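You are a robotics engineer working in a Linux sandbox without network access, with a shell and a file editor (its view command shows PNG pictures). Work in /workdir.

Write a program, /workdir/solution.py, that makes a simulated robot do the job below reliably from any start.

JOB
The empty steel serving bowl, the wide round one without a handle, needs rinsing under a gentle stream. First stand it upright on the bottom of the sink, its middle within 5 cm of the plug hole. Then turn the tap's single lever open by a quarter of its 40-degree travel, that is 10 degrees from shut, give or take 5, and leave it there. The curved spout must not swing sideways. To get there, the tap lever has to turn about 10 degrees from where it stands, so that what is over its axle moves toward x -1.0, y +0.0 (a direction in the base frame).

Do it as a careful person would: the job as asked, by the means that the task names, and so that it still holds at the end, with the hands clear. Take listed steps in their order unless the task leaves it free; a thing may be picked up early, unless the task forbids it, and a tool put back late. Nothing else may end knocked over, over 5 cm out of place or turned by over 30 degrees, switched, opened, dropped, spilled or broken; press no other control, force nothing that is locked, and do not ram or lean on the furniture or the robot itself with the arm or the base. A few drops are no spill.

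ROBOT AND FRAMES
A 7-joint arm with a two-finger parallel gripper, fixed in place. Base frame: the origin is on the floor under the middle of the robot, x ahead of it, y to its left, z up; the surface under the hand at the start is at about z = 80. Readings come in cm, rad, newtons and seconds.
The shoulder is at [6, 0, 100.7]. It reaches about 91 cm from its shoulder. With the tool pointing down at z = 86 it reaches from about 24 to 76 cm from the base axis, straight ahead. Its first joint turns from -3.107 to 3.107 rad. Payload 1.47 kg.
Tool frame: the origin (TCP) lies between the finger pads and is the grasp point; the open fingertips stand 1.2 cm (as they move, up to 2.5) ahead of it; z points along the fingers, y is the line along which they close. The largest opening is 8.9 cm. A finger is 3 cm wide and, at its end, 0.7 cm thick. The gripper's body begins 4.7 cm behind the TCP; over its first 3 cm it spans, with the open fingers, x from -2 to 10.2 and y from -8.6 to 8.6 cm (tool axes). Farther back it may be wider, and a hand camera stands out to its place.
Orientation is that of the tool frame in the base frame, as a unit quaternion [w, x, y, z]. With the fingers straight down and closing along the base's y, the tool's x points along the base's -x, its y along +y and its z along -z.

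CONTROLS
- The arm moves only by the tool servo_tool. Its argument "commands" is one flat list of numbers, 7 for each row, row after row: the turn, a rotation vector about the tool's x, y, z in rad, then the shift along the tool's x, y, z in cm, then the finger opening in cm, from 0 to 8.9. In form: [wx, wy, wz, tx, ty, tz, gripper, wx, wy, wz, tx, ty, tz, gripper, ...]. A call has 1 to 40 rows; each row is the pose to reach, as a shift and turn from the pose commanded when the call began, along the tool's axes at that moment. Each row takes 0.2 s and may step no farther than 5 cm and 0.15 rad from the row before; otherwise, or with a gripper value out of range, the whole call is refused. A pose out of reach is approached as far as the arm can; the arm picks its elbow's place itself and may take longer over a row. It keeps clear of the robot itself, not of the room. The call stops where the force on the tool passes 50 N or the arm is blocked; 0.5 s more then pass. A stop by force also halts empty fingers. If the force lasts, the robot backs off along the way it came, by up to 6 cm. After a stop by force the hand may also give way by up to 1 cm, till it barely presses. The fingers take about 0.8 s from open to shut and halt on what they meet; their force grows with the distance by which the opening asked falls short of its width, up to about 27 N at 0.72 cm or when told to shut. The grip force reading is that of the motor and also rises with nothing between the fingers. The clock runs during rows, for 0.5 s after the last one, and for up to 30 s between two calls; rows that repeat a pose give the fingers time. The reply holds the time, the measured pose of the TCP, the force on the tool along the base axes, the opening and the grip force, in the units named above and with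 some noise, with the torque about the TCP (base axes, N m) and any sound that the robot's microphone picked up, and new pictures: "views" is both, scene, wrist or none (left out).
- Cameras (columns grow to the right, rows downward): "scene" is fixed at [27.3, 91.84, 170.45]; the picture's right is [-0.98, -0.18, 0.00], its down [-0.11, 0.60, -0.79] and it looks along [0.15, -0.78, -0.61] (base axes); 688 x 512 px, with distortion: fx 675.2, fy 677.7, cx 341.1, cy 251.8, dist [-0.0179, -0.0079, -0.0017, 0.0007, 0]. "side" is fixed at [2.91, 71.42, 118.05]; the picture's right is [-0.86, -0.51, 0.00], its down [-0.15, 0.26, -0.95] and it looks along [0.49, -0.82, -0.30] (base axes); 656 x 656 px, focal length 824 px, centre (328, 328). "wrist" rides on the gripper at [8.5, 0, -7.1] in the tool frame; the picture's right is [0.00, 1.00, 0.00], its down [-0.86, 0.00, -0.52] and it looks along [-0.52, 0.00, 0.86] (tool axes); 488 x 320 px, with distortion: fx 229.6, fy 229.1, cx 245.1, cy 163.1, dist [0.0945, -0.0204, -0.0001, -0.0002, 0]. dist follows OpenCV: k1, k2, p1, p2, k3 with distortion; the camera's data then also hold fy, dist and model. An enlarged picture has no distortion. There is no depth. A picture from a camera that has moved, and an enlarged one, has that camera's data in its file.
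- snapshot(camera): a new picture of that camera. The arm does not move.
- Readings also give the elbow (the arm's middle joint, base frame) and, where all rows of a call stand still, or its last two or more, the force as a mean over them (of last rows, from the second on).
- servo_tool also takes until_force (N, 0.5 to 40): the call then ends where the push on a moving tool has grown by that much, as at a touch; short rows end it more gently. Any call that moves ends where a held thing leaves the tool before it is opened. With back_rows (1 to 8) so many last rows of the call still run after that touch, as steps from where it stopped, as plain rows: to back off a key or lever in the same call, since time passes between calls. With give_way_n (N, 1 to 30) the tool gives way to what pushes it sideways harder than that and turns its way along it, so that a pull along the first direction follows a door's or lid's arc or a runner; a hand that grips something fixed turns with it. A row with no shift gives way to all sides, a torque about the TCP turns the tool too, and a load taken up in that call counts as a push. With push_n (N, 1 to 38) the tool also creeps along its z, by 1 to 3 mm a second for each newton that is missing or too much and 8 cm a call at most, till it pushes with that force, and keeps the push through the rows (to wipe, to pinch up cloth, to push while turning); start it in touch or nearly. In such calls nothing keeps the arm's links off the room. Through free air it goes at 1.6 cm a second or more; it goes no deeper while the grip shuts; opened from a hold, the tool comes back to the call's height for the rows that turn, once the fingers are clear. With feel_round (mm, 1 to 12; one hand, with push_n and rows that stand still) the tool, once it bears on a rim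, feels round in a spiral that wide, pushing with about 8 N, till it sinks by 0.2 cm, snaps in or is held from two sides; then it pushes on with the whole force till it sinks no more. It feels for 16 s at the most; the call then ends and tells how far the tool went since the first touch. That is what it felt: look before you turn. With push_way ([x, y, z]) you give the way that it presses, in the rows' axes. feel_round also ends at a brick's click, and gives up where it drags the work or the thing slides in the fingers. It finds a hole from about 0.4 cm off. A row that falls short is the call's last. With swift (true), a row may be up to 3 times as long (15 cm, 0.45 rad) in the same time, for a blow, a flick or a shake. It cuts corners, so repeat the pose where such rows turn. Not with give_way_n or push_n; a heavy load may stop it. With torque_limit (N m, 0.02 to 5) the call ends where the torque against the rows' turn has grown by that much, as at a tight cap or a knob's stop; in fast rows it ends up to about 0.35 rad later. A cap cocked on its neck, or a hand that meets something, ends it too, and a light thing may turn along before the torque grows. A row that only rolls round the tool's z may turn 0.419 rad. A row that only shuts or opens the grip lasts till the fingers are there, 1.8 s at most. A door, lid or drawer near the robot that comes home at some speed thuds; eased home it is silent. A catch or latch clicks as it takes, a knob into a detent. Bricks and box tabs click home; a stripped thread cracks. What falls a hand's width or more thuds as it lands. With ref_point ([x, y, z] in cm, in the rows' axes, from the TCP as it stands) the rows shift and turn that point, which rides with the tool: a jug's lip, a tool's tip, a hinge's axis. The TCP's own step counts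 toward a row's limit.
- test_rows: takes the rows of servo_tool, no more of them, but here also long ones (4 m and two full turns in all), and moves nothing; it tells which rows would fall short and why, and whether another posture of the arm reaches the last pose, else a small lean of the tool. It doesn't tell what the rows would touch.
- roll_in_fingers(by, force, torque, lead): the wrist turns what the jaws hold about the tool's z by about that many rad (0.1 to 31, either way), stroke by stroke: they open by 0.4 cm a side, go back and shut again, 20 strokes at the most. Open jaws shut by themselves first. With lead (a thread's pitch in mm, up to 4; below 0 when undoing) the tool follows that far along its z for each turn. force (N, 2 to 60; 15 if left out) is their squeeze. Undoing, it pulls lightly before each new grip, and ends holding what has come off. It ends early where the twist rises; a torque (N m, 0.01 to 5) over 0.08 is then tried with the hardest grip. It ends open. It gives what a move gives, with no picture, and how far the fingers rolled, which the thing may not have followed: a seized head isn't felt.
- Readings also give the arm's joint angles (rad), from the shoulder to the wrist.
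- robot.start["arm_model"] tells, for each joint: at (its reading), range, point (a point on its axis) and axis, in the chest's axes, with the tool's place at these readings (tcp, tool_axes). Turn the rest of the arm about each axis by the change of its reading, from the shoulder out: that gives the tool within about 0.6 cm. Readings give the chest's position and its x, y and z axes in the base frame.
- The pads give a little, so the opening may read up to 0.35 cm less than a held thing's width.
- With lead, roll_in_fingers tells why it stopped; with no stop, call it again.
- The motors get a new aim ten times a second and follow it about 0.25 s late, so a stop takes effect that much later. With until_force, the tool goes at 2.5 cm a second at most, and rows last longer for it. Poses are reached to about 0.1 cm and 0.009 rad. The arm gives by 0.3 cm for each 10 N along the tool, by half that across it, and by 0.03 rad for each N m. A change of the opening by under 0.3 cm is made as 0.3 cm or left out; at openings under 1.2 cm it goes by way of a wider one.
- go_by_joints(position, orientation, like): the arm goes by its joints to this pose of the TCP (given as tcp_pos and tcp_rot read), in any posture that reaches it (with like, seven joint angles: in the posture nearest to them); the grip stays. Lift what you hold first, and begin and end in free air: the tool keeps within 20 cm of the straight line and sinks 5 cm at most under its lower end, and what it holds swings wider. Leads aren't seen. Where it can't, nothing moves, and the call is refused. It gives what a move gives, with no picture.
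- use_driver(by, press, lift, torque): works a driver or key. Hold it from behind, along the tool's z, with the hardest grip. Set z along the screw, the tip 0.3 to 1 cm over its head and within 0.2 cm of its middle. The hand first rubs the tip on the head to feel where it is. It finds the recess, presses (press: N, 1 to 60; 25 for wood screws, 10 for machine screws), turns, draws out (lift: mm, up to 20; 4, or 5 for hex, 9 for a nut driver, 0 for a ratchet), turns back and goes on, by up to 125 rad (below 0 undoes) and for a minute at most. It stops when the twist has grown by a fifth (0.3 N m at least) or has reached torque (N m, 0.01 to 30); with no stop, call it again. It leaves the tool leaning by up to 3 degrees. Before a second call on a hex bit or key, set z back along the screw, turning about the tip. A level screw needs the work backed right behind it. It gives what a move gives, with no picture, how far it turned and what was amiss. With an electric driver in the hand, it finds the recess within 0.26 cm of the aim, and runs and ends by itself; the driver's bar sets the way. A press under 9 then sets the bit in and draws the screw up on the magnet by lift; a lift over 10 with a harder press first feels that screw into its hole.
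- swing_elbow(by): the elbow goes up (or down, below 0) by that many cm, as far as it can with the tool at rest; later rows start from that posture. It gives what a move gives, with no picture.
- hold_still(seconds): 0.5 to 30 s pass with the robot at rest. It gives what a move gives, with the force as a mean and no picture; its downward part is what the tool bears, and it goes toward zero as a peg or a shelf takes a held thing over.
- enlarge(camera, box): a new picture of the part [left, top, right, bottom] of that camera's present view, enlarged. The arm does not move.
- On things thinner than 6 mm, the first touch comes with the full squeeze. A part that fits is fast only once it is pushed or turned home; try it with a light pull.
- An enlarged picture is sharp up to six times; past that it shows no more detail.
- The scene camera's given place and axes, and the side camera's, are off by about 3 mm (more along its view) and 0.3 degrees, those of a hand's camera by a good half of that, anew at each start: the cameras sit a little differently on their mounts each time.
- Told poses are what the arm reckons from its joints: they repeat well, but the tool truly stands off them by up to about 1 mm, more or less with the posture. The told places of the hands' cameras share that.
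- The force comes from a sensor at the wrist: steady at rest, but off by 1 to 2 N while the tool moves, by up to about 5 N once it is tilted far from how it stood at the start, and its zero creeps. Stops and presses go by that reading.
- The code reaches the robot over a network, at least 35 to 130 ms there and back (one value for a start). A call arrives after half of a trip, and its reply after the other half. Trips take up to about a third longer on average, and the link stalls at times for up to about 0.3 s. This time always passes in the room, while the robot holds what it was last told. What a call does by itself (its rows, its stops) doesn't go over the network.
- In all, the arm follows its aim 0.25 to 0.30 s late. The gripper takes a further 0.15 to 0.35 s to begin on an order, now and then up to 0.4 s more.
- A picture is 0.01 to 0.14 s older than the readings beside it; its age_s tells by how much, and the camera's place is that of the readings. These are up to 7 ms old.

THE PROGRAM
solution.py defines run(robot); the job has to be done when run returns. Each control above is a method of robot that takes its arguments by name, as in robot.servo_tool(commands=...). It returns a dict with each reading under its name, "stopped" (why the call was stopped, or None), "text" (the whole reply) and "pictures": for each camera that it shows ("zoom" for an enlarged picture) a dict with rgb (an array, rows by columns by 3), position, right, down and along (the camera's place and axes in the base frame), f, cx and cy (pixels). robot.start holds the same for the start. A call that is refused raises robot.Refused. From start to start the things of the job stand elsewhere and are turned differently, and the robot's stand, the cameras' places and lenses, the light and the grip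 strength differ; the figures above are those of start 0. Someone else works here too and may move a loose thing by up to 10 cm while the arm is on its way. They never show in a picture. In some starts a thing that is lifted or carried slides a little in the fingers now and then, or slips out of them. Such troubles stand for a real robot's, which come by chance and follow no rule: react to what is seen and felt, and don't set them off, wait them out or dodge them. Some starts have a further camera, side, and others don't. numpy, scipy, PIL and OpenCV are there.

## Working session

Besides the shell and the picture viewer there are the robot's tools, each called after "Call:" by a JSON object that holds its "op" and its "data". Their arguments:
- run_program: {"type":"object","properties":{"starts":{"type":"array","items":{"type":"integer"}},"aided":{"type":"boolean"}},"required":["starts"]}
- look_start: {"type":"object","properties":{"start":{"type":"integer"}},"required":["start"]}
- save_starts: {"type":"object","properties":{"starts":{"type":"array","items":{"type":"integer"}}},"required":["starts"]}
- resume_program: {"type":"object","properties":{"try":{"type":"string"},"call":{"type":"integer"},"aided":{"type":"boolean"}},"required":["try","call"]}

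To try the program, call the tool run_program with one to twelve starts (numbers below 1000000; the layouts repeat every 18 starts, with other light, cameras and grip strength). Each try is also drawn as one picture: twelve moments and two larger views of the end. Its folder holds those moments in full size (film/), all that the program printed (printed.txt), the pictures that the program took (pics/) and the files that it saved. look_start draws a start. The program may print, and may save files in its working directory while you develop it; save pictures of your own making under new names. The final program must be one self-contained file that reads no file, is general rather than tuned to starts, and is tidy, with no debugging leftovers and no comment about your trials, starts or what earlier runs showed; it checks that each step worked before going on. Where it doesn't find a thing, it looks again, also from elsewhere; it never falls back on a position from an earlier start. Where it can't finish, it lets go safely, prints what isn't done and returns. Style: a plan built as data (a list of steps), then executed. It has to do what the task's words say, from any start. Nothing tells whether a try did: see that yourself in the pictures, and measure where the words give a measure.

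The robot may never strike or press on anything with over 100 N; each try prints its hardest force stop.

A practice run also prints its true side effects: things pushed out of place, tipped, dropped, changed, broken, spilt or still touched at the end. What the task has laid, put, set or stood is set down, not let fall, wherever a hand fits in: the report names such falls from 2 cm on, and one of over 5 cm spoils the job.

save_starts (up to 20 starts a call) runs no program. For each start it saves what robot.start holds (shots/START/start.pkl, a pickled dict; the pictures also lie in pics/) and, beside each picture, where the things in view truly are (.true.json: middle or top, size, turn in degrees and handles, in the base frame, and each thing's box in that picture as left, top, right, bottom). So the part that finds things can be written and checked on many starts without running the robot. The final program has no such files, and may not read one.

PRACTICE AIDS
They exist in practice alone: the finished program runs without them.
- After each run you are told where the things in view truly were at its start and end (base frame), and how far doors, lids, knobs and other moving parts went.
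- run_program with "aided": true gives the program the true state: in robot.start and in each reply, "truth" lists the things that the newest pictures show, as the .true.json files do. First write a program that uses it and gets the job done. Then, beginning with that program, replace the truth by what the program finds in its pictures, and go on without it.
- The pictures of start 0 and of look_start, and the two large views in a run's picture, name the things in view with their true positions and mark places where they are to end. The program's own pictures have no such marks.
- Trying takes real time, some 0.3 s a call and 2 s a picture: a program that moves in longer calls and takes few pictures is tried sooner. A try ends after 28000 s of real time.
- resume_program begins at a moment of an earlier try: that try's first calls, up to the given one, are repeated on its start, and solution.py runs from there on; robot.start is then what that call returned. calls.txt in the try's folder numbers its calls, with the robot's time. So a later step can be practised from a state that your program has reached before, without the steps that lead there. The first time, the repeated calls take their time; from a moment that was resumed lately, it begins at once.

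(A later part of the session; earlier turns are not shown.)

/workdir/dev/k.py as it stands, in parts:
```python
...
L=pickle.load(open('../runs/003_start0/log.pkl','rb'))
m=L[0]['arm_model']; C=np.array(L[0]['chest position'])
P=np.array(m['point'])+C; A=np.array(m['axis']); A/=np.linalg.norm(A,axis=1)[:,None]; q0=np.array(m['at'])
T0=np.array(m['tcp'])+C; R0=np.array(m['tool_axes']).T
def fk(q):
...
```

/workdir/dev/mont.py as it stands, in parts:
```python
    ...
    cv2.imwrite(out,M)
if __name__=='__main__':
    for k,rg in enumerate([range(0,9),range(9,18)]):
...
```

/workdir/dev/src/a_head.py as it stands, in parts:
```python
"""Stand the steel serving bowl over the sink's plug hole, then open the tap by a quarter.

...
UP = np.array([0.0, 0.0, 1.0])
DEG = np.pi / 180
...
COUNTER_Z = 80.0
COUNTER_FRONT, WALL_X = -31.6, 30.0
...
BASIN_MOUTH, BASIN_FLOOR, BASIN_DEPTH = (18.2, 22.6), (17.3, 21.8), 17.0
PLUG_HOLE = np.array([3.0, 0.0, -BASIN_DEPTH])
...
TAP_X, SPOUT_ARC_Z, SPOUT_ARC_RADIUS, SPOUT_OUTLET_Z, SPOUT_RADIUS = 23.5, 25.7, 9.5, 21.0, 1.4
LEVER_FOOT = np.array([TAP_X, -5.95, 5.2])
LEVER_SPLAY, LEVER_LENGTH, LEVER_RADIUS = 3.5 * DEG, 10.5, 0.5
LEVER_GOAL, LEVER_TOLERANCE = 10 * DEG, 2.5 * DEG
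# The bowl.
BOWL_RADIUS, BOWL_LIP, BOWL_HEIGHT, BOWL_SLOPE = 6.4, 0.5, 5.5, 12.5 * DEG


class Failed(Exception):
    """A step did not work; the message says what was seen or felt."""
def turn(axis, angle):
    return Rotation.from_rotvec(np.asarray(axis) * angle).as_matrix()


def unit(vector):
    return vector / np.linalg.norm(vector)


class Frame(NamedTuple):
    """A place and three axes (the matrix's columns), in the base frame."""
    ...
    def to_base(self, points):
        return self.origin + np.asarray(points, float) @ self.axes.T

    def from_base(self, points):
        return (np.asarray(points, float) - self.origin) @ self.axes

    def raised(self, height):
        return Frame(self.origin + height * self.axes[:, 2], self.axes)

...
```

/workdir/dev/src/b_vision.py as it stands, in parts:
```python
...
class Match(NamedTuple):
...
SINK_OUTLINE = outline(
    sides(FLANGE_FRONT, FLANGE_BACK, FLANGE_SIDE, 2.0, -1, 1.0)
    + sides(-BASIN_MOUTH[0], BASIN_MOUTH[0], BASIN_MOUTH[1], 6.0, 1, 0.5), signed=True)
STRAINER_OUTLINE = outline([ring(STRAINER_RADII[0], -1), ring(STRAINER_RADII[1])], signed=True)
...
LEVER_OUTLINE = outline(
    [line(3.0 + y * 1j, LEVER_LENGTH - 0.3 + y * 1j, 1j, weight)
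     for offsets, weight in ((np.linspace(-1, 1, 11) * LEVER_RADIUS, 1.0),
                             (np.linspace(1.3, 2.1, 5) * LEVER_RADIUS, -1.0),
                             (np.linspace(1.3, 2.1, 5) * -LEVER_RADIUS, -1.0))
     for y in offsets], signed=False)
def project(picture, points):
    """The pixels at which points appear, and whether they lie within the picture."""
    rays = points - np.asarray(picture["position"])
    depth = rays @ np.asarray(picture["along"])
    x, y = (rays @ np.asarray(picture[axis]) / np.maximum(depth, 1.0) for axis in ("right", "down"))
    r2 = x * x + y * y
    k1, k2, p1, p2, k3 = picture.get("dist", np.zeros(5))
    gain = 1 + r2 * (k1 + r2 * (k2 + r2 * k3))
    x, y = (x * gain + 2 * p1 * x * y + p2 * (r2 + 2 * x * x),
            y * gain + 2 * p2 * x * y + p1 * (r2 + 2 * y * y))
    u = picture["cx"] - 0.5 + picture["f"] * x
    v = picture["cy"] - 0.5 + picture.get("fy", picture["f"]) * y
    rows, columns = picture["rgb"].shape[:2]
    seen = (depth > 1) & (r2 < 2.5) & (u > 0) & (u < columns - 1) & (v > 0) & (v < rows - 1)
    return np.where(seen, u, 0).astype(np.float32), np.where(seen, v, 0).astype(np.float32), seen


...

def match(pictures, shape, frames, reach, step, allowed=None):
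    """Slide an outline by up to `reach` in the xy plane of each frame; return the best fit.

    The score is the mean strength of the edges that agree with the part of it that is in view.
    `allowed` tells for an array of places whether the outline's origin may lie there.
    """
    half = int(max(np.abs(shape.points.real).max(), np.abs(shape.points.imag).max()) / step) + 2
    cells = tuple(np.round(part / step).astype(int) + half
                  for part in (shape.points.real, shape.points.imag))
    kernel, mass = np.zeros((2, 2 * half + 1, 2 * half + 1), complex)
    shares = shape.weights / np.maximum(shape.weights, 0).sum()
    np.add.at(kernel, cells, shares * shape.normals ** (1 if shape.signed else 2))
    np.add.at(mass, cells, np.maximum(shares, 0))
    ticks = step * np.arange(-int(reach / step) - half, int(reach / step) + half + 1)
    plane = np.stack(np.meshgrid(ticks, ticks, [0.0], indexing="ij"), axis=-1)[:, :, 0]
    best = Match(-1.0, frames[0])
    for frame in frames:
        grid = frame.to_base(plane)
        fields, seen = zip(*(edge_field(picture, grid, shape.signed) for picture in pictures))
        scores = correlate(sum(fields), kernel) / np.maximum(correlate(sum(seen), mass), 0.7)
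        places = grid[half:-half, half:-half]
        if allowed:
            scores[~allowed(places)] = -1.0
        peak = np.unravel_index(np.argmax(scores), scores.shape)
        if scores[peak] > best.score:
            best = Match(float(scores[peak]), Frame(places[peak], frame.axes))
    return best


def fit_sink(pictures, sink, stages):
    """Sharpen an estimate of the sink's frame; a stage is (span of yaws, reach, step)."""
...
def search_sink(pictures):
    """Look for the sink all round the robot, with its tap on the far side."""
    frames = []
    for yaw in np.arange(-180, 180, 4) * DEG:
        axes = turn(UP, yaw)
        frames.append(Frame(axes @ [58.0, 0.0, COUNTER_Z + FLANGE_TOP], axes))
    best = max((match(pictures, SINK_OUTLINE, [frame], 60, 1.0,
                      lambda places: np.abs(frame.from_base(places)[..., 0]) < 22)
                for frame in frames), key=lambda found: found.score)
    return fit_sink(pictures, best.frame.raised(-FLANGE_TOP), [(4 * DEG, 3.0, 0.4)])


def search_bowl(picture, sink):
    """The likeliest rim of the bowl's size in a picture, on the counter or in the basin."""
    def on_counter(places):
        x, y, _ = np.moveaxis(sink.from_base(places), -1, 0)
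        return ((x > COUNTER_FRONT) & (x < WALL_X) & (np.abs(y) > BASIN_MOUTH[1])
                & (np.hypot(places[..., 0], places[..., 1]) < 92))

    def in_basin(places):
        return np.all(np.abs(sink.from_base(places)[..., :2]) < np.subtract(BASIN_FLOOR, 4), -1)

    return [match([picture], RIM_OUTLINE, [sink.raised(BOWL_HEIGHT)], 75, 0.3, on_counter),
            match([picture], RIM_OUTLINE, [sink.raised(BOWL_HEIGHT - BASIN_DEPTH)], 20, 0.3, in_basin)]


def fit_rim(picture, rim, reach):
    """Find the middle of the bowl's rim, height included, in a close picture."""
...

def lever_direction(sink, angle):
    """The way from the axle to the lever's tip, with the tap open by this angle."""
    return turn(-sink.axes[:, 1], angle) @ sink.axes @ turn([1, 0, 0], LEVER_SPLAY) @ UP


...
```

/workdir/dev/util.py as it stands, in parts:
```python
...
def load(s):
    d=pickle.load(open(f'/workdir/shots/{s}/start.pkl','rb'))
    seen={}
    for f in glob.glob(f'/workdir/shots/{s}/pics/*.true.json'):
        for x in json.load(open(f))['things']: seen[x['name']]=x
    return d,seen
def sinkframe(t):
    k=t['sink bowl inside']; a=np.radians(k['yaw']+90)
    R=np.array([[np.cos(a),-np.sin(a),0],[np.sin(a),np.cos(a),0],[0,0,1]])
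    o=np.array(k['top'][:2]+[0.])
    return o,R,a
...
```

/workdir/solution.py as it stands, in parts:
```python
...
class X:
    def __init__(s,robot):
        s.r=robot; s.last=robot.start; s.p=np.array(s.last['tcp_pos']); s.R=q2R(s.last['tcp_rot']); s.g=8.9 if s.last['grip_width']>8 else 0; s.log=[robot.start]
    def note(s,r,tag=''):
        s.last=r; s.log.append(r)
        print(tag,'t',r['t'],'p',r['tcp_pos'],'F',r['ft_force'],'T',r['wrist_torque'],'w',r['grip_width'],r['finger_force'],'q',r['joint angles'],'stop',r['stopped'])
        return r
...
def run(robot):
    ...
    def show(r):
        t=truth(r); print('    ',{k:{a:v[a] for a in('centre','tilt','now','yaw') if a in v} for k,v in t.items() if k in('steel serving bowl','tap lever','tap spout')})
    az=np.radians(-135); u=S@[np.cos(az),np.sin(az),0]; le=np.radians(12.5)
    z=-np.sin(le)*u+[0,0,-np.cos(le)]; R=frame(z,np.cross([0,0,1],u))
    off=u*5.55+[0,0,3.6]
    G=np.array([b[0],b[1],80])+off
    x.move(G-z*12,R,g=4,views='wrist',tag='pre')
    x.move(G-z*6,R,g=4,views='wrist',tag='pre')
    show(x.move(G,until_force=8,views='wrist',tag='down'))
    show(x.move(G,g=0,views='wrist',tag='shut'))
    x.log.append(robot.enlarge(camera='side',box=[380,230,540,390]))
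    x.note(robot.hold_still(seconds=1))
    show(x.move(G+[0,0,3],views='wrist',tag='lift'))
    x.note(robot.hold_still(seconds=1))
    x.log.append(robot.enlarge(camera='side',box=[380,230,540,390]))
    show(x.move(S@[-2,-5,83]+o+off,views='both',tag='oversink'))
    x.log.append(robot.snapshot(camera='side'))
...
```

```bash
cd /workdir/dev && python3 - <<'E'
from util import *
def hit(p,u,v,z):
    r=p['along']+(u-p['cx'])/p['f']*p['right']+(v-p['cy'])/p['f']*p['down']
    return (p['position']+r*(z-p['position'][2])/r[2]).round(1)
d,t=load(0); p=d['pictures']['scene']; print('pole',hit(p,648,468,74),'base',hit(p,545,382,74.5),'far corner',hit(p,490,148,80),hit(p,272,129,80),'bottle',hit(p,296,146,80))
s=open('src/b_vision.py').read()
a=s.index('    half = int(max(np.abs(shape'); b=s.index('    best = Match(-1.0, frames[0])')
s=s[:a]+'''    cells = np.round(np.array([shape.points.real, shape.points.imag]) / step).astype(int)
    half = np.abs(cells).max(axis=1) + 4
    cells = tuple(cells + half[:, None])
    kernel, mass = np.zeros((2, *(2 * half + 1)), complex)
    shares = shape.weights / np.maximum(shape.weights, 0).sum()
    np.add.at(kernel, cells, shares * shape.normals ** (1 if shape.signed else 2))
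    np.add.at(mass, cells, np.maximum(shares, 0))
    ticks = [step * np.arange(-n, n + 1) for n in half + np.round(np.divide(reach, step))]
    plane = np.stack(np.meshgrid(*ticks, [0.0], indexing="ij"), axis=-1)[:, :, 0]
'''+s[b:]
s=s.replace("places = grid[half:-half, half:-half]","places = grid[half[0]:-half[0], half[1]:-half[1]]")
s=s.replace('''    `allowed` tells for''','''    `reach` is one length, or one for x and one for y.
    `allowed` tells for''')
a=s.index('    best = max((match(pictures, SINK_OUTLINE'); b=s.index('    return fit_sink(pictures, best')
s=s[:a]+"    best = match(pictures, SINK_OUTLINE, frames, (22, 60), 1.0)\n"+s[b:]
s=s[:s.index('def lever_direction')]+'''def lever_turn(sink, angle):
    """The rotation about the lever's axle that opens the tap by this angle."""
    return turn(-sink.axes[:, 1], angle)


def lever_direction(sink, angle):
    """The way from the axle to the lever's tip, with the tap open by this angle."""
    return lever_turn(sink, angle) @ sink.axes @ turn([1, 0, 0], LEVER_SPLAY) @ UP


def fit_lever(picture, sink, foot, angles, slide):
    """Find the lever in a close picture, its foot free to slide sideways; give fit and angle."""
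    fits = []
    for angle in angles:
        rod = lever_direction(sink, angle)
        across = unit(np.cross(foot - np.asarray(picture["position"]), rod))
        frame = Frame(foot, np.column_stack([rod, across, np.cross(rod, across)]))
        fits.append((match([picture], LEVER_OUTLINE, [frame], (0, slide), 0.05), angle))
    return max(fits, key=lambda fit: fit[0].score)


'''
s=s.replace("[sink.raised(BOWL_HEIGHT)], 75,","[sink.raised(RIM_HEIGHT)], (32, 85),").replace("sink.raised(BOWL_HEIGHT - BASIN_DEPTH)","sink.raised(RIM_HEIGHT - BASIN_DEPTH)")
open('src/b_vision.py','w').write(s)
s=open('src/a_head.py').read()
s=s.replace("BOWL_RADIUS, BOWL_LIP, BOWL_HEIGHT, BOWL_SLOPE = 6.4, 0.5, 5.5, 12.5 * DEG\n","""BOWL_RADIUS, BOWL_LIP, RIM_HEIGHT, BOWL_SLOPE = 6.4, 0.5, 5.1, 12.5 * DEG

# How the hand takes them: the TCP's place on the bowl's wall and along the lever, and openings.
WALL_GRIP_RADIUS, WALL_GRIP_HEIGHT, LEVER_GRIP_RADIUS = 5.55, 3.6, 8.2
BOWL_OPENING, LEVER_OPENING, WIDE_OPENING, SHUT = 4.0, 3.4, 8.9, 0.0
HOVER, CARRY_LIFT, LEVER_STANDOFF, TRAVEL_Z = 12.0, 3.0, 9.0, COUNTER_Z + 15.0
""")
open('src/a_head.py','w').write(s)
E
cat > src/c_motion.py <<'E'
# ---------------------------------------------------------------- poses and routes

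FINGERS_DOWN = np.diag([-1.0, 1.0, -1.0])

# Spheres (x, y, z, radius) round the fingers, the gripper, its camera and the flange, in tool axes.
HAND_SPHERES = np.array([
    (0, 0, 0, 2.5), (0, 3.5, -5, 3.5), (0, -3.5, -5, 3.5), (0, 2, -10, 4.5), (0, -2, -10, 4.5),
    (8.5, 0, -7.1, 2.5), (4.5, 0, -10.5, 2.5), (-4, 0, -11, 3.5), (0, 0, -16, 4.5), (0, 0, -23, 5.5)])
# Spheres round the forearm: (along joint 5, along joint 6, radius), from the wrist's middle.
FOREARM_SPHERES = np.array([(0, 0, 5.5), (0, -5, 5), (-8, -5, 4), (-16, 0, 5.5), (-24, 0, 5.5)])


def tool_axes(poses):
    angles = np.asarray(poses)[..., 3:] * [1, -1, 1]
    matrices = Rotation.from_euler("ZYX", angles.reshape(-1, 3)).as_matrix()
    return matrices.reshape(angles.shape[:-1] + (3, 3)) @ FINGERS_DOWN


def make_pose(position, axes):
    return np.r_[position, Rotation.from_matrix(axes @ FINGERS_DOWN).as_euler("ZYX") * [1, -1, 1]]


def shifted(pose, shift):
    return np.r_[pose[:3] + shift, pose[3:]]


def backed(pose, distance):
    return shifted(pose, -distance * tool_axes(pose)[:, 2])


def backed_to_travel_height(pose, at_least=0.0):
    return backed(pose, max(at_least, (TRAVEL_Z - pose[2]) / -tool_axes(pose)[2, 2]))


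def wrapped(angle):
    return (angle + np.pi) % (2 * np.pi) - np.pi


def unwound(route, start):
    """The route with whole turns taken out, so that it begins near the heading of `start`."""
    route = np.array(route, float)
    change = route[0, 3] - start[3]
    route[:, 3] += wrapped(change) - change
    return route


def hand_side(heading, side):
    """The way from the bowl's middle to the hand; side 1 has the bowl on the camera's left."""
    return side * np.array([np.sin(heading), -np.cos(heading), 0.0])


def wall_grip(foot, heading, side):
    """The pose that pinches the wall of a bowl standing at `foot`, the pads flat on its slope."""
    position = foot + WALL_GRIP_RADIUS * hand_side(heading, side) + WALL_GRIP_HEIGHT * UP
    return np.r_[position, heading, 0.0, side * BOWL_SLOPE]


def carry_route(foot, goal, side, first_heading, last_heading):
    """Lift the bowl a little, bring it level to the basin and lower it to just over its goal."""
    lifted = foot + CARRY_LIFT * UP
    entry = np.r_[(goal + 5.0 * hand_side(last_heading, side))[:2], lifted[2]]
    level = [wall_grip(place, heading, side) for place, heading in
             zip(np.linspace(lifted, entry, 4), np.linspace(first_heading, last_heading, 4))]
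    return level + [wall_grip(goal + CARRY_LIFT * UP, last_heading, side)]


def lever_grip(sink, foot, bearing, dip, angle):
    """The pose that holds the lever at `angle`, coming from in front, beside and above it."""
    rod = lever_direction(sink, 0.0)
    ahead = sink.axes @ [np.cos(bearing) * np.cos(dip), np.sin(bearing) * np.cos(dip), -np.sin(dip)]
    closing = unit(np.cross(rod, ahead))
    axes = np.column_stack([np.cross(closing, ahead), closing, ahead])
    opened = lever_turn(sink, angle)
    return make_pose(foot + LEVER_GRIP_RADIUS * opened @ rod, opened @ axes)


def lookouts(target, height):
    """Poses, fingers down, from which the hand's camera has `target` in the middle of its view."""
    headings = np.arange(-180, 180, 30) * DEG
    back = 0.6 * (height + 7.1) - 8.5
    return [[np.r_[target + turn(UP, heading) @ [-back, 0, height], heading, 0, 0]]
            for heading in headings]


def room_distance(sink, points, with_lever):
    """How far points are from the wall, the counter with its basin, and the tap."""
    x, y, z = np.moveaxis(sink.from_base(points), -1, 0)
    corner = 5.0
    out_x, out_y = np.abs(x) - BASIN_FLOOR[0] + corner, np.abs(y) - BASIN_FLOOR[1] + corner
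    in_basin = (corner - np.hypot(np.maximum(out_x, 0), np.maximum(out_y, 0))
                - np.minimum(np.maximum(out_x, out_y), 0))
    aside = np.maximum(np.maximum(in_basin, COUNTER_FRONT - x), 0)
    counter = np.where(aside > 0, np.hypot(aside, np.maximum(z, 0)), z)

    def post(at_x, at_y, low, high):
        return np.sqrt((x - at_x) ** 2 + (y - at_y) ** 2 + (z - np.clip(z, low, high)) ** 2)

    arc = np.hypot(np.hypot(x - TAP_X + SPOUT_ARC_RADIUS, z - SPOUT_ARC_Z) - SPOUT_ARC_RADIUS, y)
    tubes = [np.where(z > SPOUT_ARC_Z, arc, np.inf), post(TAP_X, 0, 0, SPOUT_ARC_Z),
             post(TAP_X - 2 * SPOUT_ARC_RADIUS, 0, SPOUT_OUTLET_Z, SPOUT_ARC_Z)]
    if with_lever:
        tubes.append(post(TAP_X - 0.5, LEVER_FOOT[1] - 0.5, 0, LEVER_FOOT[2] + LEVER_LENGTH - 1))
    return np.min([WALL_X - x, counter, z + BASIN_DEPTH, np.min(tubes, 0) - SPOUT_RADIUS], axis=0)


class ArmModel:
    """Foresees the postures that the arm takes along many routes at once, and rates them."""

    def __init__(self, start):
        model = start["arm_model"]
        chest = Frame(np.array(start["chest position"]), np.array(start["chest axes"]).T)
        self.rest, self.limits = np.array(model["at"]), np.array(model["range"])
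        self.points = chest.to_base(model["point"])
        self.axes = np.array([unit(chest.axes @ axis) for axis in model["axis"]])
        self.tool = Frame(chest.to_base(model["tcp"]), chest.axes @ np.array(model["tool_axes"]).T)

    def forward(self, joints):
        """For rows of joint angles: the joints' points and axes, the TCP and the tool's axes."""
        rotation, offset = np.tile(np.eye(3), (len(joints), 1, 1)), np.zeros((len(joints), 3))
        points, axes = [], []
        for point, axis, change in zip(self.points, self.axes, (joints - self.rest).T):
            points.append(rotation @ point + offset)
            axes.append(rotation @ axis)
            rotation = rotation @ turn(axis, change[:, None])
            offset = points[-1] - rotation @ point
        return (np.stack(points, 1), np.stack(axes, 1),
                rotation @ self.tool.origin + offset, rotation @ self.tool.axes)

    def track(self, joints, poses):
        """Step the joints toward the poses by the least motion; also give what is still missing."""
        wanted = tool_axes(poses)
        for _ in range(3):
            points, axes, tcp, tool = self.forward(joints)
            twist = 0.5 * np.cross(tool, wanted, axis=1).sum(axis=2)
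            error = np.concatenate([(poses[:, :3] - tcp) / 30, twist], axis=1)
            effect = np.concatenate([np.cross(axes, tcp[:, None] - points) / 30, axes], axis=2)
            damped = effect.transpose(0, 2, 1) @ effect + 1e-3 * np.eye(6)
            change = (effect @ np.linalg.solve(damped, error[..., None]))[..., 0]
            joints = joints + np.clip(change, -0.4, 0.4)
        return joints, np.linalg.norm(error, axis=1)

    def gaps(self, joints, sink, with_lever):
        """The room that is left round each sphere of the hand and the forearm."""
        points, axes, tcp, tool = self.forward(joints)
        hand = tcp[:, None] + HAND_SPHERES[:, :3] @ tool.transpose(0, 2, 1)
        forearm = points[:, 5:6] + FOREARM_SPHERES[:, :2] @ axes[:, 4:6]
        gaps = room_distance(sink, np.concatenate([hand, forearm], axis=1), with_lever)
        own_column = np.linalg.norm((hand - self.points[0])[..., :2], axis=-1) - 11.0
        gaps[:, :len(HAND_SPHERES)] = np.minimum(gaps[:, :len(HAND_SPHERES)], own_column)
        return gaps - np.r_[HAND_SPHERES[:, 3], FOREARM_SPHERES[:, 2]]

    def slack(self, joints):
        return np.minimum(joints - self.limits[:, 0], self.limits[:, 1] - joints)

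    def rate(self, joints, start, routes, sink, with_lever=True, skip_first_leg=False):
        """A cost for each route: low for room, slack and little motion; infinite if unsafe."""
        first = np.array([joints])
        least_gap = np.minimum(self.gaps(first, sink, with_lever) - 0.2, 0.6)
        least_slack = np.minimum(self.slack(first) - 0.03, 0.15)
        joints, here = np.repeat(first, len(routes), axis=0), np.tile(start, (len(routes), 1))
        gap, slack, missing, motion = np.inf, np.inf, 0.0, 0.0
        for leg, target in enumerate(np.moveaxis(routes, 1, 0)):
            count = int(np.ceil(np.abs((target - here) / [4, 4, 4, 0.3, 0.2, 0.2]).max())) + 1
            for poses in np.linspace(here, target, count + 1)[1:]:
                before, (joints, error) = joints, self.track(joints, poses)
                motion = motion + np.linalg.norm(joints - before, axis=1)
                if leg > 0 or not skip_first_leg:
                    gap = np.minimum(gap, self.gaps(joints, sink, with_lever))
                    slack = np.minimum(slack, self.slack(joints))
                    missing = np.maximum(missing, error)
            here = target
        cost = (0.15 * motion + 3 * np.exp(-np.maximum(gap, 0) / 2.5).sum(axis=1)
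                + 3 * np.exp(-np.maximum(slack, 0) / 0.25).sum(axis=1))
        safe = np.all(gap > least_gap, 1) & np.all(slack > least_slack, 1) & (missing < 0.005)
        return np.where(safe, cost, np.inf)


class Arm:
    """Moves the robot's hand along routes and keeps its latest readings."""

    def __init__(self, robot):
        self.robot, self.model = robot, ArmModel(robot.start)
        self.opening = WIDE_OPENING
        self.read(robot.start)

    def read(self, reply):
        w, x, y, z = reply["tcp_rot"]
        self.pose = make_pose(reply["tcp_pos"], Rotation.from_quat([x, y, z, w]).as_matrix())
        self.joints, self.width = np.array(reply["joint angles"]), reply["grip_width"]

    def look(self, camera):
        return self.robot.snapshot(camera=camera)["pictures"][camera]

    def path(self, route, step):
        """Poses from here along the route, at most `step` cm and 0.12 rad apart."""
        corners = np.vstack([self.pose, route])
        legs = []
        for start, end in zip(corners, corners[1:]):
            count = max(np.linalg.norm((end - start)[:3]) / step, np.abs(end - start)[3:].sum() / 0.12)
            legs.append(np.linspace(start, end, int(count) + 2)[1:])
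        return np.concatenate(legs)

    def rows(self, path):
        axes = tool_axes(self.pose)
        turns = Rotation.from_matrix(axes.T @ tool_axes(path)).as_rotvec()
        shifts = (path[:, :3] - self.pose[:3]) @ axes
        return np.column_stack([turns, shifts, np.full(len(path), self.opening)]).ravel().tolist()

    def in_reach(self, route):
        path = self.path(route, 4.0)
        sample = path[np.unique(np.linspace(0, len(path) - 1, 40).round().astype(int))]
        try:
            return "every row is in reach" in self.robot.test_rows(commands=self.rows(sample))["text"]
        except self.robot.Refused:
            return False

    def move(self, route, step=3.0, touch=None):
        """Follow the route. With `touch` (N), stop where the hand meets something, and say so."""
        path = self.path(route, step)
        guard = {"until_force": touch} if touch else {}
        for part in np.array_split(path, (len(path) + 23) // 24):
            reply = self.robot.servo_tool(commands=self.rows(part), **guard)
            self.read(reply)
            if reply["stopped"]:
                if touch and "force" in reply["stopped"]:
                    return True
                raise Failed(f"the move ended early: {reply['stopped']}")
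            if np.linalg.norm(self.pose[:3] - part[-1, :3]) > 1.5:
                raise Failed("the hand fell short of its aim")
        return False

    def move_near(self, route, **how):
        """Follow a short route that needs no more than half a turn."""
        return self.move(unwound(route, self.pose), **how)

    def grip(self, opening):
        self.opening = opening
        self.read(self.robot.servo_tool(commands=[0.0] * 6 + [opening]))

    def best_of(self, routes, sink, with_lever=True, checked=()):
        """The safest of the routes that the robot can follow, with `checked` after it, or None."""
        costs = self.model.rate(self.joints, self.pose, np.array(routes), sink, with_lever)
        for index in np.argsort(costs)[:3]:
            if np.isfinite(costs[index]) and self.in_reach([*routes[index], *checked]):
                return routes[index]
        return None

    def go_to_best(self, options, sink, with_lever=True):
        """Choose the best of several routes and travel to its first pose; return its index."""
        routes = np.array([unwound(option, self.pose) for option in options])
        other_way = routes.copy()
        other_way[..., 3] -= np.copysign(2 * np.pi, routes[:, :1, 3] - self.pose[3])
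        routes = np.concatenate([routes, other_way])
        held = np.concatenate([routes[:, :1], routes], axis=1)
        costs = self.model.rate(self.joints, self.pose, held, sink, with_lever, skip_first_leg=True)
        for index in [i for i in np.argsort(costs)[:12] if np.isfinite(costs[i])]:
            goal, *rest = routes[index]
            detours = [[(self.pose + goal) / 2, goal]]
            for x, y, share in product((-18, -6), (-32, -16, 0, 16), (0, 0.5, 1)):
                angles = self.pose[3:] + share * (goal - self.pose)[3:]
                detours.append([np.r_[sink.to_base([x, y, 22]), angles], goal])
            way = self.best_of(detours, sink, checked=rest)
            if way is not None:
                self.move(way)
                return index % len(options)
        raise Failed("no safe way there is in reach")


E
cat > src/d_job.py <<'E'
# ---------------------------------------------------------------- the steps

class Job:
    """What is known so far, and one method for each step. A step that fails raises Failed."""

    def __init__(self, robot):
        self.robot, self.arm = robot, Arm(robot)
        self.sink = self.plug_hole = None
        self.bowl = self.side = self.turn_in_carry = None
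        self.lever_foot = self.lever_angle = self.lever_way = self.lever_view = None
        self.shortfall = 0.0
        self.holding = None
        self.close_in = False

    # The sink

    def sink_views(self):
        """The first pictures, then new ones with the hand drawn in and swung to either side."""
        yield [self.robot.start["pictures"][camera] for camera in ("scene", "wrist")]
        start = self.arm.pose
        bearing = np.arctan2(start[1], start[0])
        for swing in np.array([0, -25, -50, -25, 0, 25, 50]) * DEG:
            place = turn(UP, bearing + swing) @ [32.0, 0.0, COUNTER_Z + 34]
            self.arm.move_near([np.r_[place, start[3] + swing, 0, 0]])
            yield [self.arm.look("scene"), self.arm.look("wrist")]

    def find_sink(self):
        for pictures in self.sink_views():
            found = search_sink(pictures)
            if found.score > 0.5:
                self.sink = found.frame
                return
        raise Failed("no sink is in view")

    def views_of(self, target, heights):
        """Pictures by the hand's camera: from where it is, then from over the target."""
        yield self.arm.look("wrist")
        for height in heights:
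            self.withdraw()
            self.arm.opening = WIDE_OPENING
            self.arm.go_to_best(lookouts(target, height), self.sink)
            yield self.arm.look("wrist")

    def find_plug_hole(self):
        expected = Frame(self.sink.to_base(PLUG_HOLE))
        for picture in self.views_of(expected.origin, (45, 36)):
            hole = match([picture], STRAINER_OUTLINE, [expected], 4.0, 0.12)
            sink = fit_sink([picture], self.sink, [(1.6 * DEG, 2.0, 0.25), (0.6 * DEG, 0.5, 0.12)])
            apart = np.linalg.norm(sink.frame.to_base(PLUG_HOLE) - hole.frame.origin)
            print("DBG hole", hole.score, sink.score, apart)
            if hole.score > 0.35 and apart < 1.0:
                self.sink, self.plug_hole = sink.frame, hole.frame.origin
                return
        raise Failed("the plug hole is not in view")

    # The bowl

    def bowl_views(self):
        yield [self.arm.look("scene"), self.arm.look("wrist")]
        self.arm.opening = WIDE_OPENING
        for x, y, z in ((-5, -40, 0), (0, 0, -10), (12, -45, 0), (-10, 38, 0)):
            try:
                self.arm.go_to_best(lookouts(self.sink.to_base([x, y, z]), 28), self.sink)
            except Failed:
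                continue
            yield [self.arm.look("scene"), self.arm.look("wrist")]

    def find_bowl(self):
        for pictures in self.bowl_views():
            rims = [rim for picture in pictures for rim in search_bowl(picture, self.sink)]
            print("DBG rims", [(round(r.score, 2), r.frame.origin.round(1)) for r in rims])
            rim = max(rims, key=lambda found: found.score)
            if rim.score > 0.5:
                self.bowl = rim.frame.origin - RIM_HEIGHT * UP
                return
        raise Failed("no upright bowl is in view")

    def see_bowl(self, near, reach, picture=None):
        """The place of the bowl's foot, if the hand's camera shows it upright about there."""
        rim = fit_rim(picture or self.arm.look("wrist"), near + RIM_HEIGHT * UP, reach)
        foot = rim.frame.origin - RIM_HEIGHT * UP
        print("DBG see", round(rim.score, 2), foot.round(2), (foot - near).round(2))
        return foot if rim.score > 0.42 and abs(foot[2] - near[2]) < 1.7 else None

    def reach_for_bowl(self):
        choices = list(product((-1, 1), np.arange(-180, 180, 30) * DEG + self.sink.yaw + 15 * DEG,
                               np.arange(-120, 121, 30) * DEG))
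        options = []
        for side, heading, change in choices:
            grip = wall_grip(self.bowl, heading, side)
            options.append([backed_to_travel_height(grip, HOVER), grip,
                            *carry_route(self.bowl, self.plug_hole, side, heading, heading + change)])
        self.arm.opening = BOWL_OPENING
        self.side, heading, self.turn_in_carry = choices[self.arm.go_to_best(options, self.sink)]
        print("DBG choice", self.side, (heading - self.sink.yaw) / DEG, self.turn_in_carry / DEG)
        self.close_in = True
        for distance, leeway in ((HOVER, 3.0), (HOVER / 2, 1.0)):
            self.arm.move_near([backed(wall_grip(self.bowl, heading, self.side), distance)])
            seen = self.see_bowl(self.bowl, leeway + 0.5)
            if seen is None or np.linalg.norm((seen - self.bowl)[:2]) > leeway:
                raise Failed("the bowl is no longer where it was seen")
            self.bowl = seen
        if self.arm.move_near([wall_grip(self.bowl, heading, self.side)], step=0.5, touch=6.0):
            raise Failed("the fingers met something on their way down")

    def has_bowl(self):
        return 0.25 < self.arm.width < 1.8

    def check_hold(self):
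        if not self.has_bowl():
            raise Failed(f"the bowl is not between the fingers ({self.arm.width} cm)")

    def grasp_bowl(self):
        self.arm.grip(SHUT)
        self.holding = "bowl"
        self.check_hold()

    def carry_bowl(self):
        heading = self.arm.pose[3]
        route = carry_route(self.bowl, self.plug_hole, self.side, heading, heading + self.turn_in_carry)
        for leg in (route[:1], route[1:-1], route[-1:]):
            self.arm.move_near(leg, step=2.5)
            self.check_hold()
            self.arm.look("wrist")  # DBG

    def lower_until_it_stands(self, surface):
        """Lower the bowl until the surface at this height bears it."""
        standing = surface + WALL_GRIP_HEIGHT
        for _ in range(3):
            below = shifted(self.arm.pose, (standing - 1.2 - self.arm.pose[2]) * UP)
            if not self.arm.move([below], step=0.3, touch=5.0):
                break
            if self.arm.pose[2] < standing + 2.5:
                return
        raise Failed("the bowl did not come to stand at the height of the surface")

    def set_bowl_down(self):
        self.lower_until_it_stands(self.plug_hole[2])
        self.let_go()
        self.arm.move([backed(self.arm.pose, HOVER)])

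    def check_bowl(self):
        for picture in self.views_of(self.plug_hole, (34, 42)):
            seen = self.see_bowl(self.plug_hole, 12.0, picture)
            if seen is not None:
                self.bowl = seen
                off = np.linalg.norm((seen - self.plug_hole)[:2])
                if off > 3.5:
                    raise Failed(f"the bowl stands {off:.1f} cm from the plug hole")
                print(f"The bowl stands upright, {off:.1f} cm from the plug hole.")
                return
        raise Failed("the bowl is not seen standing in the sink")

    # The lever

    def lever_picture(self):
        picture = self.arm.look("wrist")
        return picture

    def find_lever(self):
        self.withdraw()
        foot = self.sink.to_base(LEVER_FOOT)
        ways = list(product(np.array([38, 45, 52]) * DEG, np.array([28, 35, 42]) * DEG))
        self.arm.opening = LEVER_OPENING
        for standoff in (LEVER_STANDOFF, LEVER_STANDOFF + 4, LEVER_STANDOFF - 2):
            options = []
            for way in ways:
                shut, opened = (lever_grip(self.sink, foot, *way, a) for a in (0, LEVER_GOAL))
                options.append([backed(shut, standoff), shut, opened])
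            self.lever_way = ways.pop(self.arm.go_to_best(options, self.sink, with_lever=False))
            self.lever_view = self.arm.pose
            picture = self.lever_picture()
            found, angle = fit_lever(picture, self.sink, foot, np.arange(-3, 41) * DEG, 1.0)
            print("DBG lever", np.array(self.lever_way) / DEG, round(found.score, 2), angle / DEG, (found.frame.origin - foot).round(2))
            if abs(angle) <= 3 * DEG:
                found, angle = fit_lever(picture, self.sink, foot, [0.0], 1.0)
                print("DBG lever0", round(found.score, 2), (found.frame.origin - foot).round(2))
            if found.score > 0.3:
                self.lever_foot, self.lever_angle = found.frame.origin, angle
                return
        raise Failed("the tap's lever is not in view")

    def lever_pose(self, angle):
        return lever_grip(self.sink, self.lever_foot, *self.lever_way, angle)

    def turn_lever(self):
        grip = self.lever_pose(self.lever_angle)
        self.close_in = True
        self.arm.move_near([backed(grip, 5.0)])
        if self.arm.move_near([grip], step=0.5, touch=6.0):
            raise Failed("the fingers met something on their way to the lever")
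        self.arm.grip(SHUT)
        self.holding = "lever"
        if not 0.5 < self.arm.width < 1.8:
            raise Failed(f"the lever is not between the fingers ({self.arm.width} cm)")
        angles = np.linspace(self.lever_angle, LEVER_GOAL + self.shortfall, 9)[1:]
        self.arm.move_near([self.lever_pose(angle) for angle in angles], step=0.2)
        self.let_go()
        self.arm.move([backed(self.arm.pose, 6.0)], step=1.5)

    def check_lever(self):
        self.arm.move_near([self.lever_view])
        found, angle = fit_lever(self.lever_picture(), self.sink, self.lever_foot,
                                 np.arange(-3, 41, 0.5) * DEG, 0.0)
        print("DBG leverchk", round(found.score, 2), angle / DEG)
        if found.score < 0.25:
            raise Failed("the lever is not in view")
        self.lever_angle = angle
        if abs(angle - LEVER_GOAL) > LEVER_TOLERANCE:
            raise Failed(f"the lever stands at {angle / DEG:.1f} degrees")
        print(f"The lever stands at {angle / DEG:.1f} degrees.")

    def clear_hand(self):
        self.withdraw()
        self.arm.opening = WIDE_OPENING
        self.arm.go_to_best(lookouts(self.plug_hole, 36), self.sink)

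    # Getting clear

    def let_go(self):
        self.arm.grip(LEVER_OPENING if self.holding == "lever" else BOWL_OPENING)
        self.holding = None

    def withdraw(self):
        """Back the open fingers out along their own line, up to the height for travel."""
        if self.close_in:
            self.arm.move([backed_to_travel_height(self.arm.pose, 4.0)])
            self.close_in = False

    def make_safe(self):
        """Set down or let go of what the hand holds, and withdraw."""
        if self.holding == "bowl" and self.has_bowl():
            pose = self.arm.pose
            foot = pose[:3] - wall_grip(np.zeros(3), pose[3], self.side)[:3]
            if np.all(np.abs(self.sink.from_base(foot)[:2]) < np.subtract(BASIN_FLOOR, BOWL_RADIUS)):
                self.lower_until_it_stands(self.plug_hole[2])
            else:
                self.arm.move([shifted(pose, (self.bowl - foot) * [1, 1, 0])])
                self.lower_until_it_stands(self.bowl[2])
        if self.holding:
            self.let_go()
        self.withdraw()


# ---------------------------------------------------------------- the plan

@dataclass(frozen=True)
class Step:
    name: str
    action: Callable[[Job], None]
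    on_failure: Optional[str] = None


PLAN = [
    Step("find the sink", Job.find_sink),
    Step("find the plug hole", Job.find_plug_hole),
    Step("find the bowl", Job.find_bowl),
    Step("reach for the bowl", Job.reach_for_bowl, on_failure="find the bowl"),
    Step("grasp the bowl", Job.grasp_bowl, on_failure="find the bowl"),
    Step("carry the bowl into the sink", Job.carry_bowl, on_failure="find the bowl"),
    Step("set the bowl down", Job.set_bowl_down, on_failure="find the bowl"),
    Step("check the bowl", Job.check_bowl, on_failure="find the bowl"),
    Step("find the lever", Job.find_lever),
    Step("turn the lever", Job.turn_lever, on_failure="find the lever"),
    Step("check the lever", Job.check_lever, on_failure="turn the lever"),
    Step("clear the hand", Job.clear_hand),
    Step("check the bowl again", Job.check_bowl),
]
MAX_FAILURES = 10


def execute(plan, job):
    """Run the steps in order, going back where one fails; return those that are not done."""
    names = [step.name for step in plan]
    index = failures = 0
    while index < len(plan):
        step = plan[index]
        try:
            step.action(job)
            index += 1
        except (Failed, job.robot.Refused) as reason:
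            print(f"Could not {step.name}: {reason}")
            failures += 1
            job.make_safe()
            if step.on_failure is None or failures > MAX_FAILURES:
                break
            index = names.index(step.on_failure)
    return names[index:]


def run(robot):
    left = execute(PLAN, Job(robot))
    print("Not done: " + "; ".join(left) + "." if left else "The job is done.")
E
cat > src/z_dev.py <<'E'


import pickle as _pk, time as _tm
class _Spy:
    def __init__(s, r): s._r = r; s.start = r.start; s.Refused = r.Refused; s.log = [('start', {}, r.start)]; s.n = 0
    def __getattr__(s, name):
        def f(**kw):
            s.n += 1
            r = getattr(s._r, name)(**kw); s.log.append((name, kw, r))
            if name == 'test_rows':
                if 'every row' not in r['text']: print('   TEST', r['text'][:400])
            elif 'tcp_pos' in r:
                print('  ', s.n, name[:5], len(kw.get('commands', [])) // 7, 't', r['t'], r['tcp_pos'], 'F', r['ft_force'], 'T', r['wrist_torque'], 'w', r['grip_width'], r['finger_force'], 'q', np.round(r['joint angles'], 1).tolist(), r['stopped'] or '', [l for l in r['text'].split('\n') if 'sound' in l or 'hear' in l] or '')
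            elif 'truth' in r:
                print('  ', s.n, 'TRUE', [(t['name'][-5:], t['centre'], t.get('tilt', t.get('now'))) for t in r['truth'] if t['name'] in ('steel serving bowl', 'tap lever')])
            return r
        return f
_run = run
def run(robot):
    s = _Spy(robot)
    try: _run(s)
    finally: _pk.dump(s.log, open('log.pkl', 'wb'))
E
cat > build.sh <<'E'
#!/bin/bash
cd /workdir/dev
cat src/a_head.py src/b_vision.py src/c_motion.py src/d_job.py > sol.py
if [ "$1" = final ]; then grep -v 'DBG' sol.py > ../solution.py; else cat sol.py src/z_dev.py "$@" > ../solution.py; fi
E
chmod +x build.sh; ./build.sh
cat > t3.py <<'E'
# offline dry run of the route choice with a kinematic stand-in for the robot
import sys,time
from util import load,sinkframe
from sol import *
np.set_printoptions(suppress=True,precision=2,linewidth=190)
class Fake:
    class Refused(Exception): pass
    def __init__(s,d,S):
        s.start=d; s.m=ArmModel(d); s.q=np.array([d['joint angles']]); s.S=S; s.mingap=99; s.rows=0; s.slack=9
    def test_rows(s,commands): return {'text':'every row is in reach'}
    def servo_tool(s,commands,**k):
        _,_,p,R=s.m.forward(s.q); p,R=p[0],R[0]
        for r in np.reshape(commands,(-1,7)):
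            pose=make_pose(p+R@r[3:6],R@Rotation.from_rotvec(r[:3]).as_matrix())
            s.q,e=s.m.track(s.q,pose[None]); s.rows+=1
            s.mingap=min(s.mingap,s.m.gaps(s.q,s.S,False)[0,1:].min()); s.slack=min(s.slack,s.m.slack(s.q).min())
        _,_,p,R=s.m.forward(s.q); x,y,z,w=Rotation.from_matrix(R[0]).as_quat()
        return {'tcp_pos':p[0],'tcp_rot':[w,x,y,z],'joint angles':s.q[0],'grip_width':.8,'stopped':None}
    def snapshot(s,camera): return {'pictures':{camera:s.start['pictures'][camera]}}
    def rep(s,n):
        print('  %s gap %.1f sl %.2f rows %d'%(n,s.mingap,s.slack,s.rows),end=''); s.mingap=99; s.rows=0; s.slack=9
import builtins,sol
sol.print=lambda *a: builtins.print(' ',np.array(a[1:],float).round(),end='') if 'choice' in a[0] else None
def dry(s,bowl=None):
    d,t=load(s); o,R,a=sinkframe(t); S=Frame(o+[0,0,80],R); f=Fake(d,S); j=Job(f); j.sink=S; j.plug_hole=S.to_base(PLUG_HOLE)
    j.bowl=np.array(t['steel serving bowl']['centre'])*[1,1,0]+[0,0,80] if bowl is None else S.to_base(bowl); j.see_bowl=lambda near,*a:near
    t0=time.time(); print(s,bowl or '',end='')
    try:
        j.reach_for_bowl(); f.rep('pick'); j.carry_bowl(); f.rep('carry'); j.arm.move([shifted(j.arm.pose,-3*UP)])
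        sol.fit_lever=lambda p,s,foot,a,sl:(Match(1,Frame(foot)),0.)
        j.find_lever(); print(' ',np.array(j.lever_way)/DEG,end=''); j.turn_lever(); f.rep('lever'); j.clear_hand(); f.rep('clear'); print(S.from_base(j.arm.pose[:3]).round(),end='')
    except Failed as e: print(' FAILED',e,end='')
    print(' t %.1f'%(time.time()-t0))
if __name__=='__main__':
    for s in map(int,sys.argv[1:]): dry(s)
E
python3 t3.py $(seq 0 17)
```

```text
pole [-10.3  16.6  74. ] base [ 5.6  1.  74.5] far corner [ 17.4 -78.   80. ] [ 79.4 -77.9  80. ] bottle [ 70.2 -69.3  80. ]
0   [-1. 75. 60.]  pick gap 4.2 sl 0.68 rows 29  carry gap 5.7 sl 0.48 rows 25  [45. 28.]  lever gap 3.7 sl 0.55 rows 75  clear gap 8.7 sl 1.03 rows 25[  3. -17.  19.] t 0.5
1   [  -1. -135.  -60.]  pick gap 4.2 sl 0.50 rows 56  carry gap 5.4 sl 0.63 rows 25  [45. 28.]  lever gap 3.7 sl 0.77 rows 69  clear gap 8.7 sl 0.94 rows 25[  3. -17.  19.] t 0.5
2   [  1. 135. 120.]  pick gap 4.2 sl 0.47 rows 40  carry gap 5.0 sl 0.48 rows 28  [45. 28.]  lever gap 3.7 sl 0.80 rows 82  clear gap 8.7 sl 1.12 rows 25[  3. -17.  19.] t 0.5
3   [-1. 75. 60.]  pick gap 4.2 sl 0.83 rows 24  carry gap 5.7 sl 0.71 rows 22  [45. 28.]  lever gap 3.7 sl 0.78 rows 66  clear gap 8.7 sl 1.25 rows 23[ -1. -17.  19.] t 0.5
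4   [  -1. -105. -120.]  pick gap 4.2 sl 0.52 rows 33  carry gap 5.7 sl 0.54 rows 28  [45. 28.]  lever gap 3.7 sl 0.73 rows 69  clear gap 8.7 sl 0.78 rows 20[  3. -17.  19.] t 0.5
5   [ -1. 165. -30.]  pick gap 4.2 sl 0.47 rows 47  carry gap 5.7 sl 0.51 rows 25  [45. 28.]  lever gap 3.7 sl 0.54 rows 76  clear gap 8.7 sl 1.03 rows 25[  3. -17.  19.] t 0.5
6   [  -1. -165.  -60.]  pick gap 4.2 sl 0.74 rows 48  carry gap 5.7 sl 0.52 rows 25  [45. 28.]  lever gap 3.7 sl 0.54 rows 75  clear gap 8.7 sl 1.03 rows 25[  3. -17.  19.] t 0.5
7   [ -1. 105.  30.]  pick gap 4.2 sl 0.73 rows 38  carry gap 5.7 sl 0.53 rows 25  [45. 28.]  lever gap 3.7 sl 0.62 rows 65  clear gap 8.7 sl 1.11 rows 23[ -1. -17.  19.] t 0.5
8   [-1. 75. 60.]  pick gap 4.2 sl 0.39 rows 33  carry gap 5.7 sl 0.53 rows 22  [45. 28.]  lever gap 3.7 sl 0.60 rows 75  clear gap 8.7 sl 1.02 rows 23[ -1. -17.  19.] t 0.5
9   [  -1. -135.  -90.]  pick gap 4.2 sl 0.75 rows 47  carry gap 5.7 sl 0.54 rows 26  [45. 28.]  lever gap 3.7 sl 0.56 rows 64  clear gap 8.7 sl 0.94 rows 25[  3. -17.  19.] t 0.5
10   [ -1. 105.  30.]  pick gap 4.2 sl 0.93 rows 34  carry gap 5.7 sl 0.74 rows 28  [45. 28.]  lever gap 3.7 sl 0.75 rows 65  clear gap 8.7 sl 0.93 rows 20[  3. -17.  19.] t 0.5
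11   [  1. 135. 120.]  pick gap 4.2 sl 0.70 rows 33  carry gap 5.0 sl 0.51 rows 28  [45. 28.]  lever gap 3.7 sl 0.55 rows 81  clear gap 8.7 sl 1.07 rows 23[ -1. -17.  19.] t 0.5
12   [ -1. 165.   0.]  pick gap 4.2 sl 0.78 rows 49  carry gap 5.4 sl 0.63 rows 28  [45. 28.]  lever gap 3.7 sl 0.77 rows 69  clear gap 8.7 sl 0.95 rows 20[  3. -17.  19.] t 0.6
13   [ -1. 135.  30.]  pick gap 4.2 sl 0.70 rows 51  carry gap 5.4 sl 0.77 rows 25  [45. 28.]  lever gap 3.7 sl 0.78 rows 69  clear gap 8.7 sl 0.97 rows 25[  3. -17.  19.] t 0.5
14   [ -1. 105.  30.]  pick gap 4.2 sl 0.66 rows 56  carry gap 5.7 sl 0.53 rows 25  [45. 28.]  lever gap 3.7 sl 0.54 rows 76  clear gap 8.7 sl 0.88 rows 21[  3. -17.  19.] t 0.6
15   [  -1. -105. -120.]  pick gap 4.2 sl 0.63 rows 34  carry gap 5.7 sl 0.51 rows 28  [45. 28.]  lever gap 3.7 sl 0.56 rows 65  clear gap 8.7 sl 0.93 rows 25[  3. -17.  19.] t 0.6
16   [-1. 75. 60.]  pick gap 4.2 sl 0.55 rows 35  carry gap 5.7 sl 0.57 rows 25  [45. 28.]  lever gap 3.7 sl 0.72 rows 66  clear gap 8.7 sl 1.16 rows 25[  3. -17.  19.] t 0.5
17   [-1. 75. 60.]  pick gap 4.2 sl 0.72 rows 61  carry gap 5.7 sl 0.55 rows 25  [45. 28.]  lever gap 3.7 sl 0.56 rows 65  clear gap 8.7 sl 0.81 rows 21[  3. -17.  19.] t 0.6
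```

```bash
cd /workdir/dev && python3 - <<'E'
s=open('src/z_dev.py').read()
s=s.replace("class _Spy:","""import builtins as _b
def print(*a):
    t = ' '.join(str(x) for x in a)
    with open('trace.txt', 'a') as f: f.write(t + '\\n')
    if not t.startswith(('DBG', '  ')): _b.print(t)
class _Spy:""")
open('src/z_dev.py','w').write(s)
E
./build.sh
```

```text
(no output)
```

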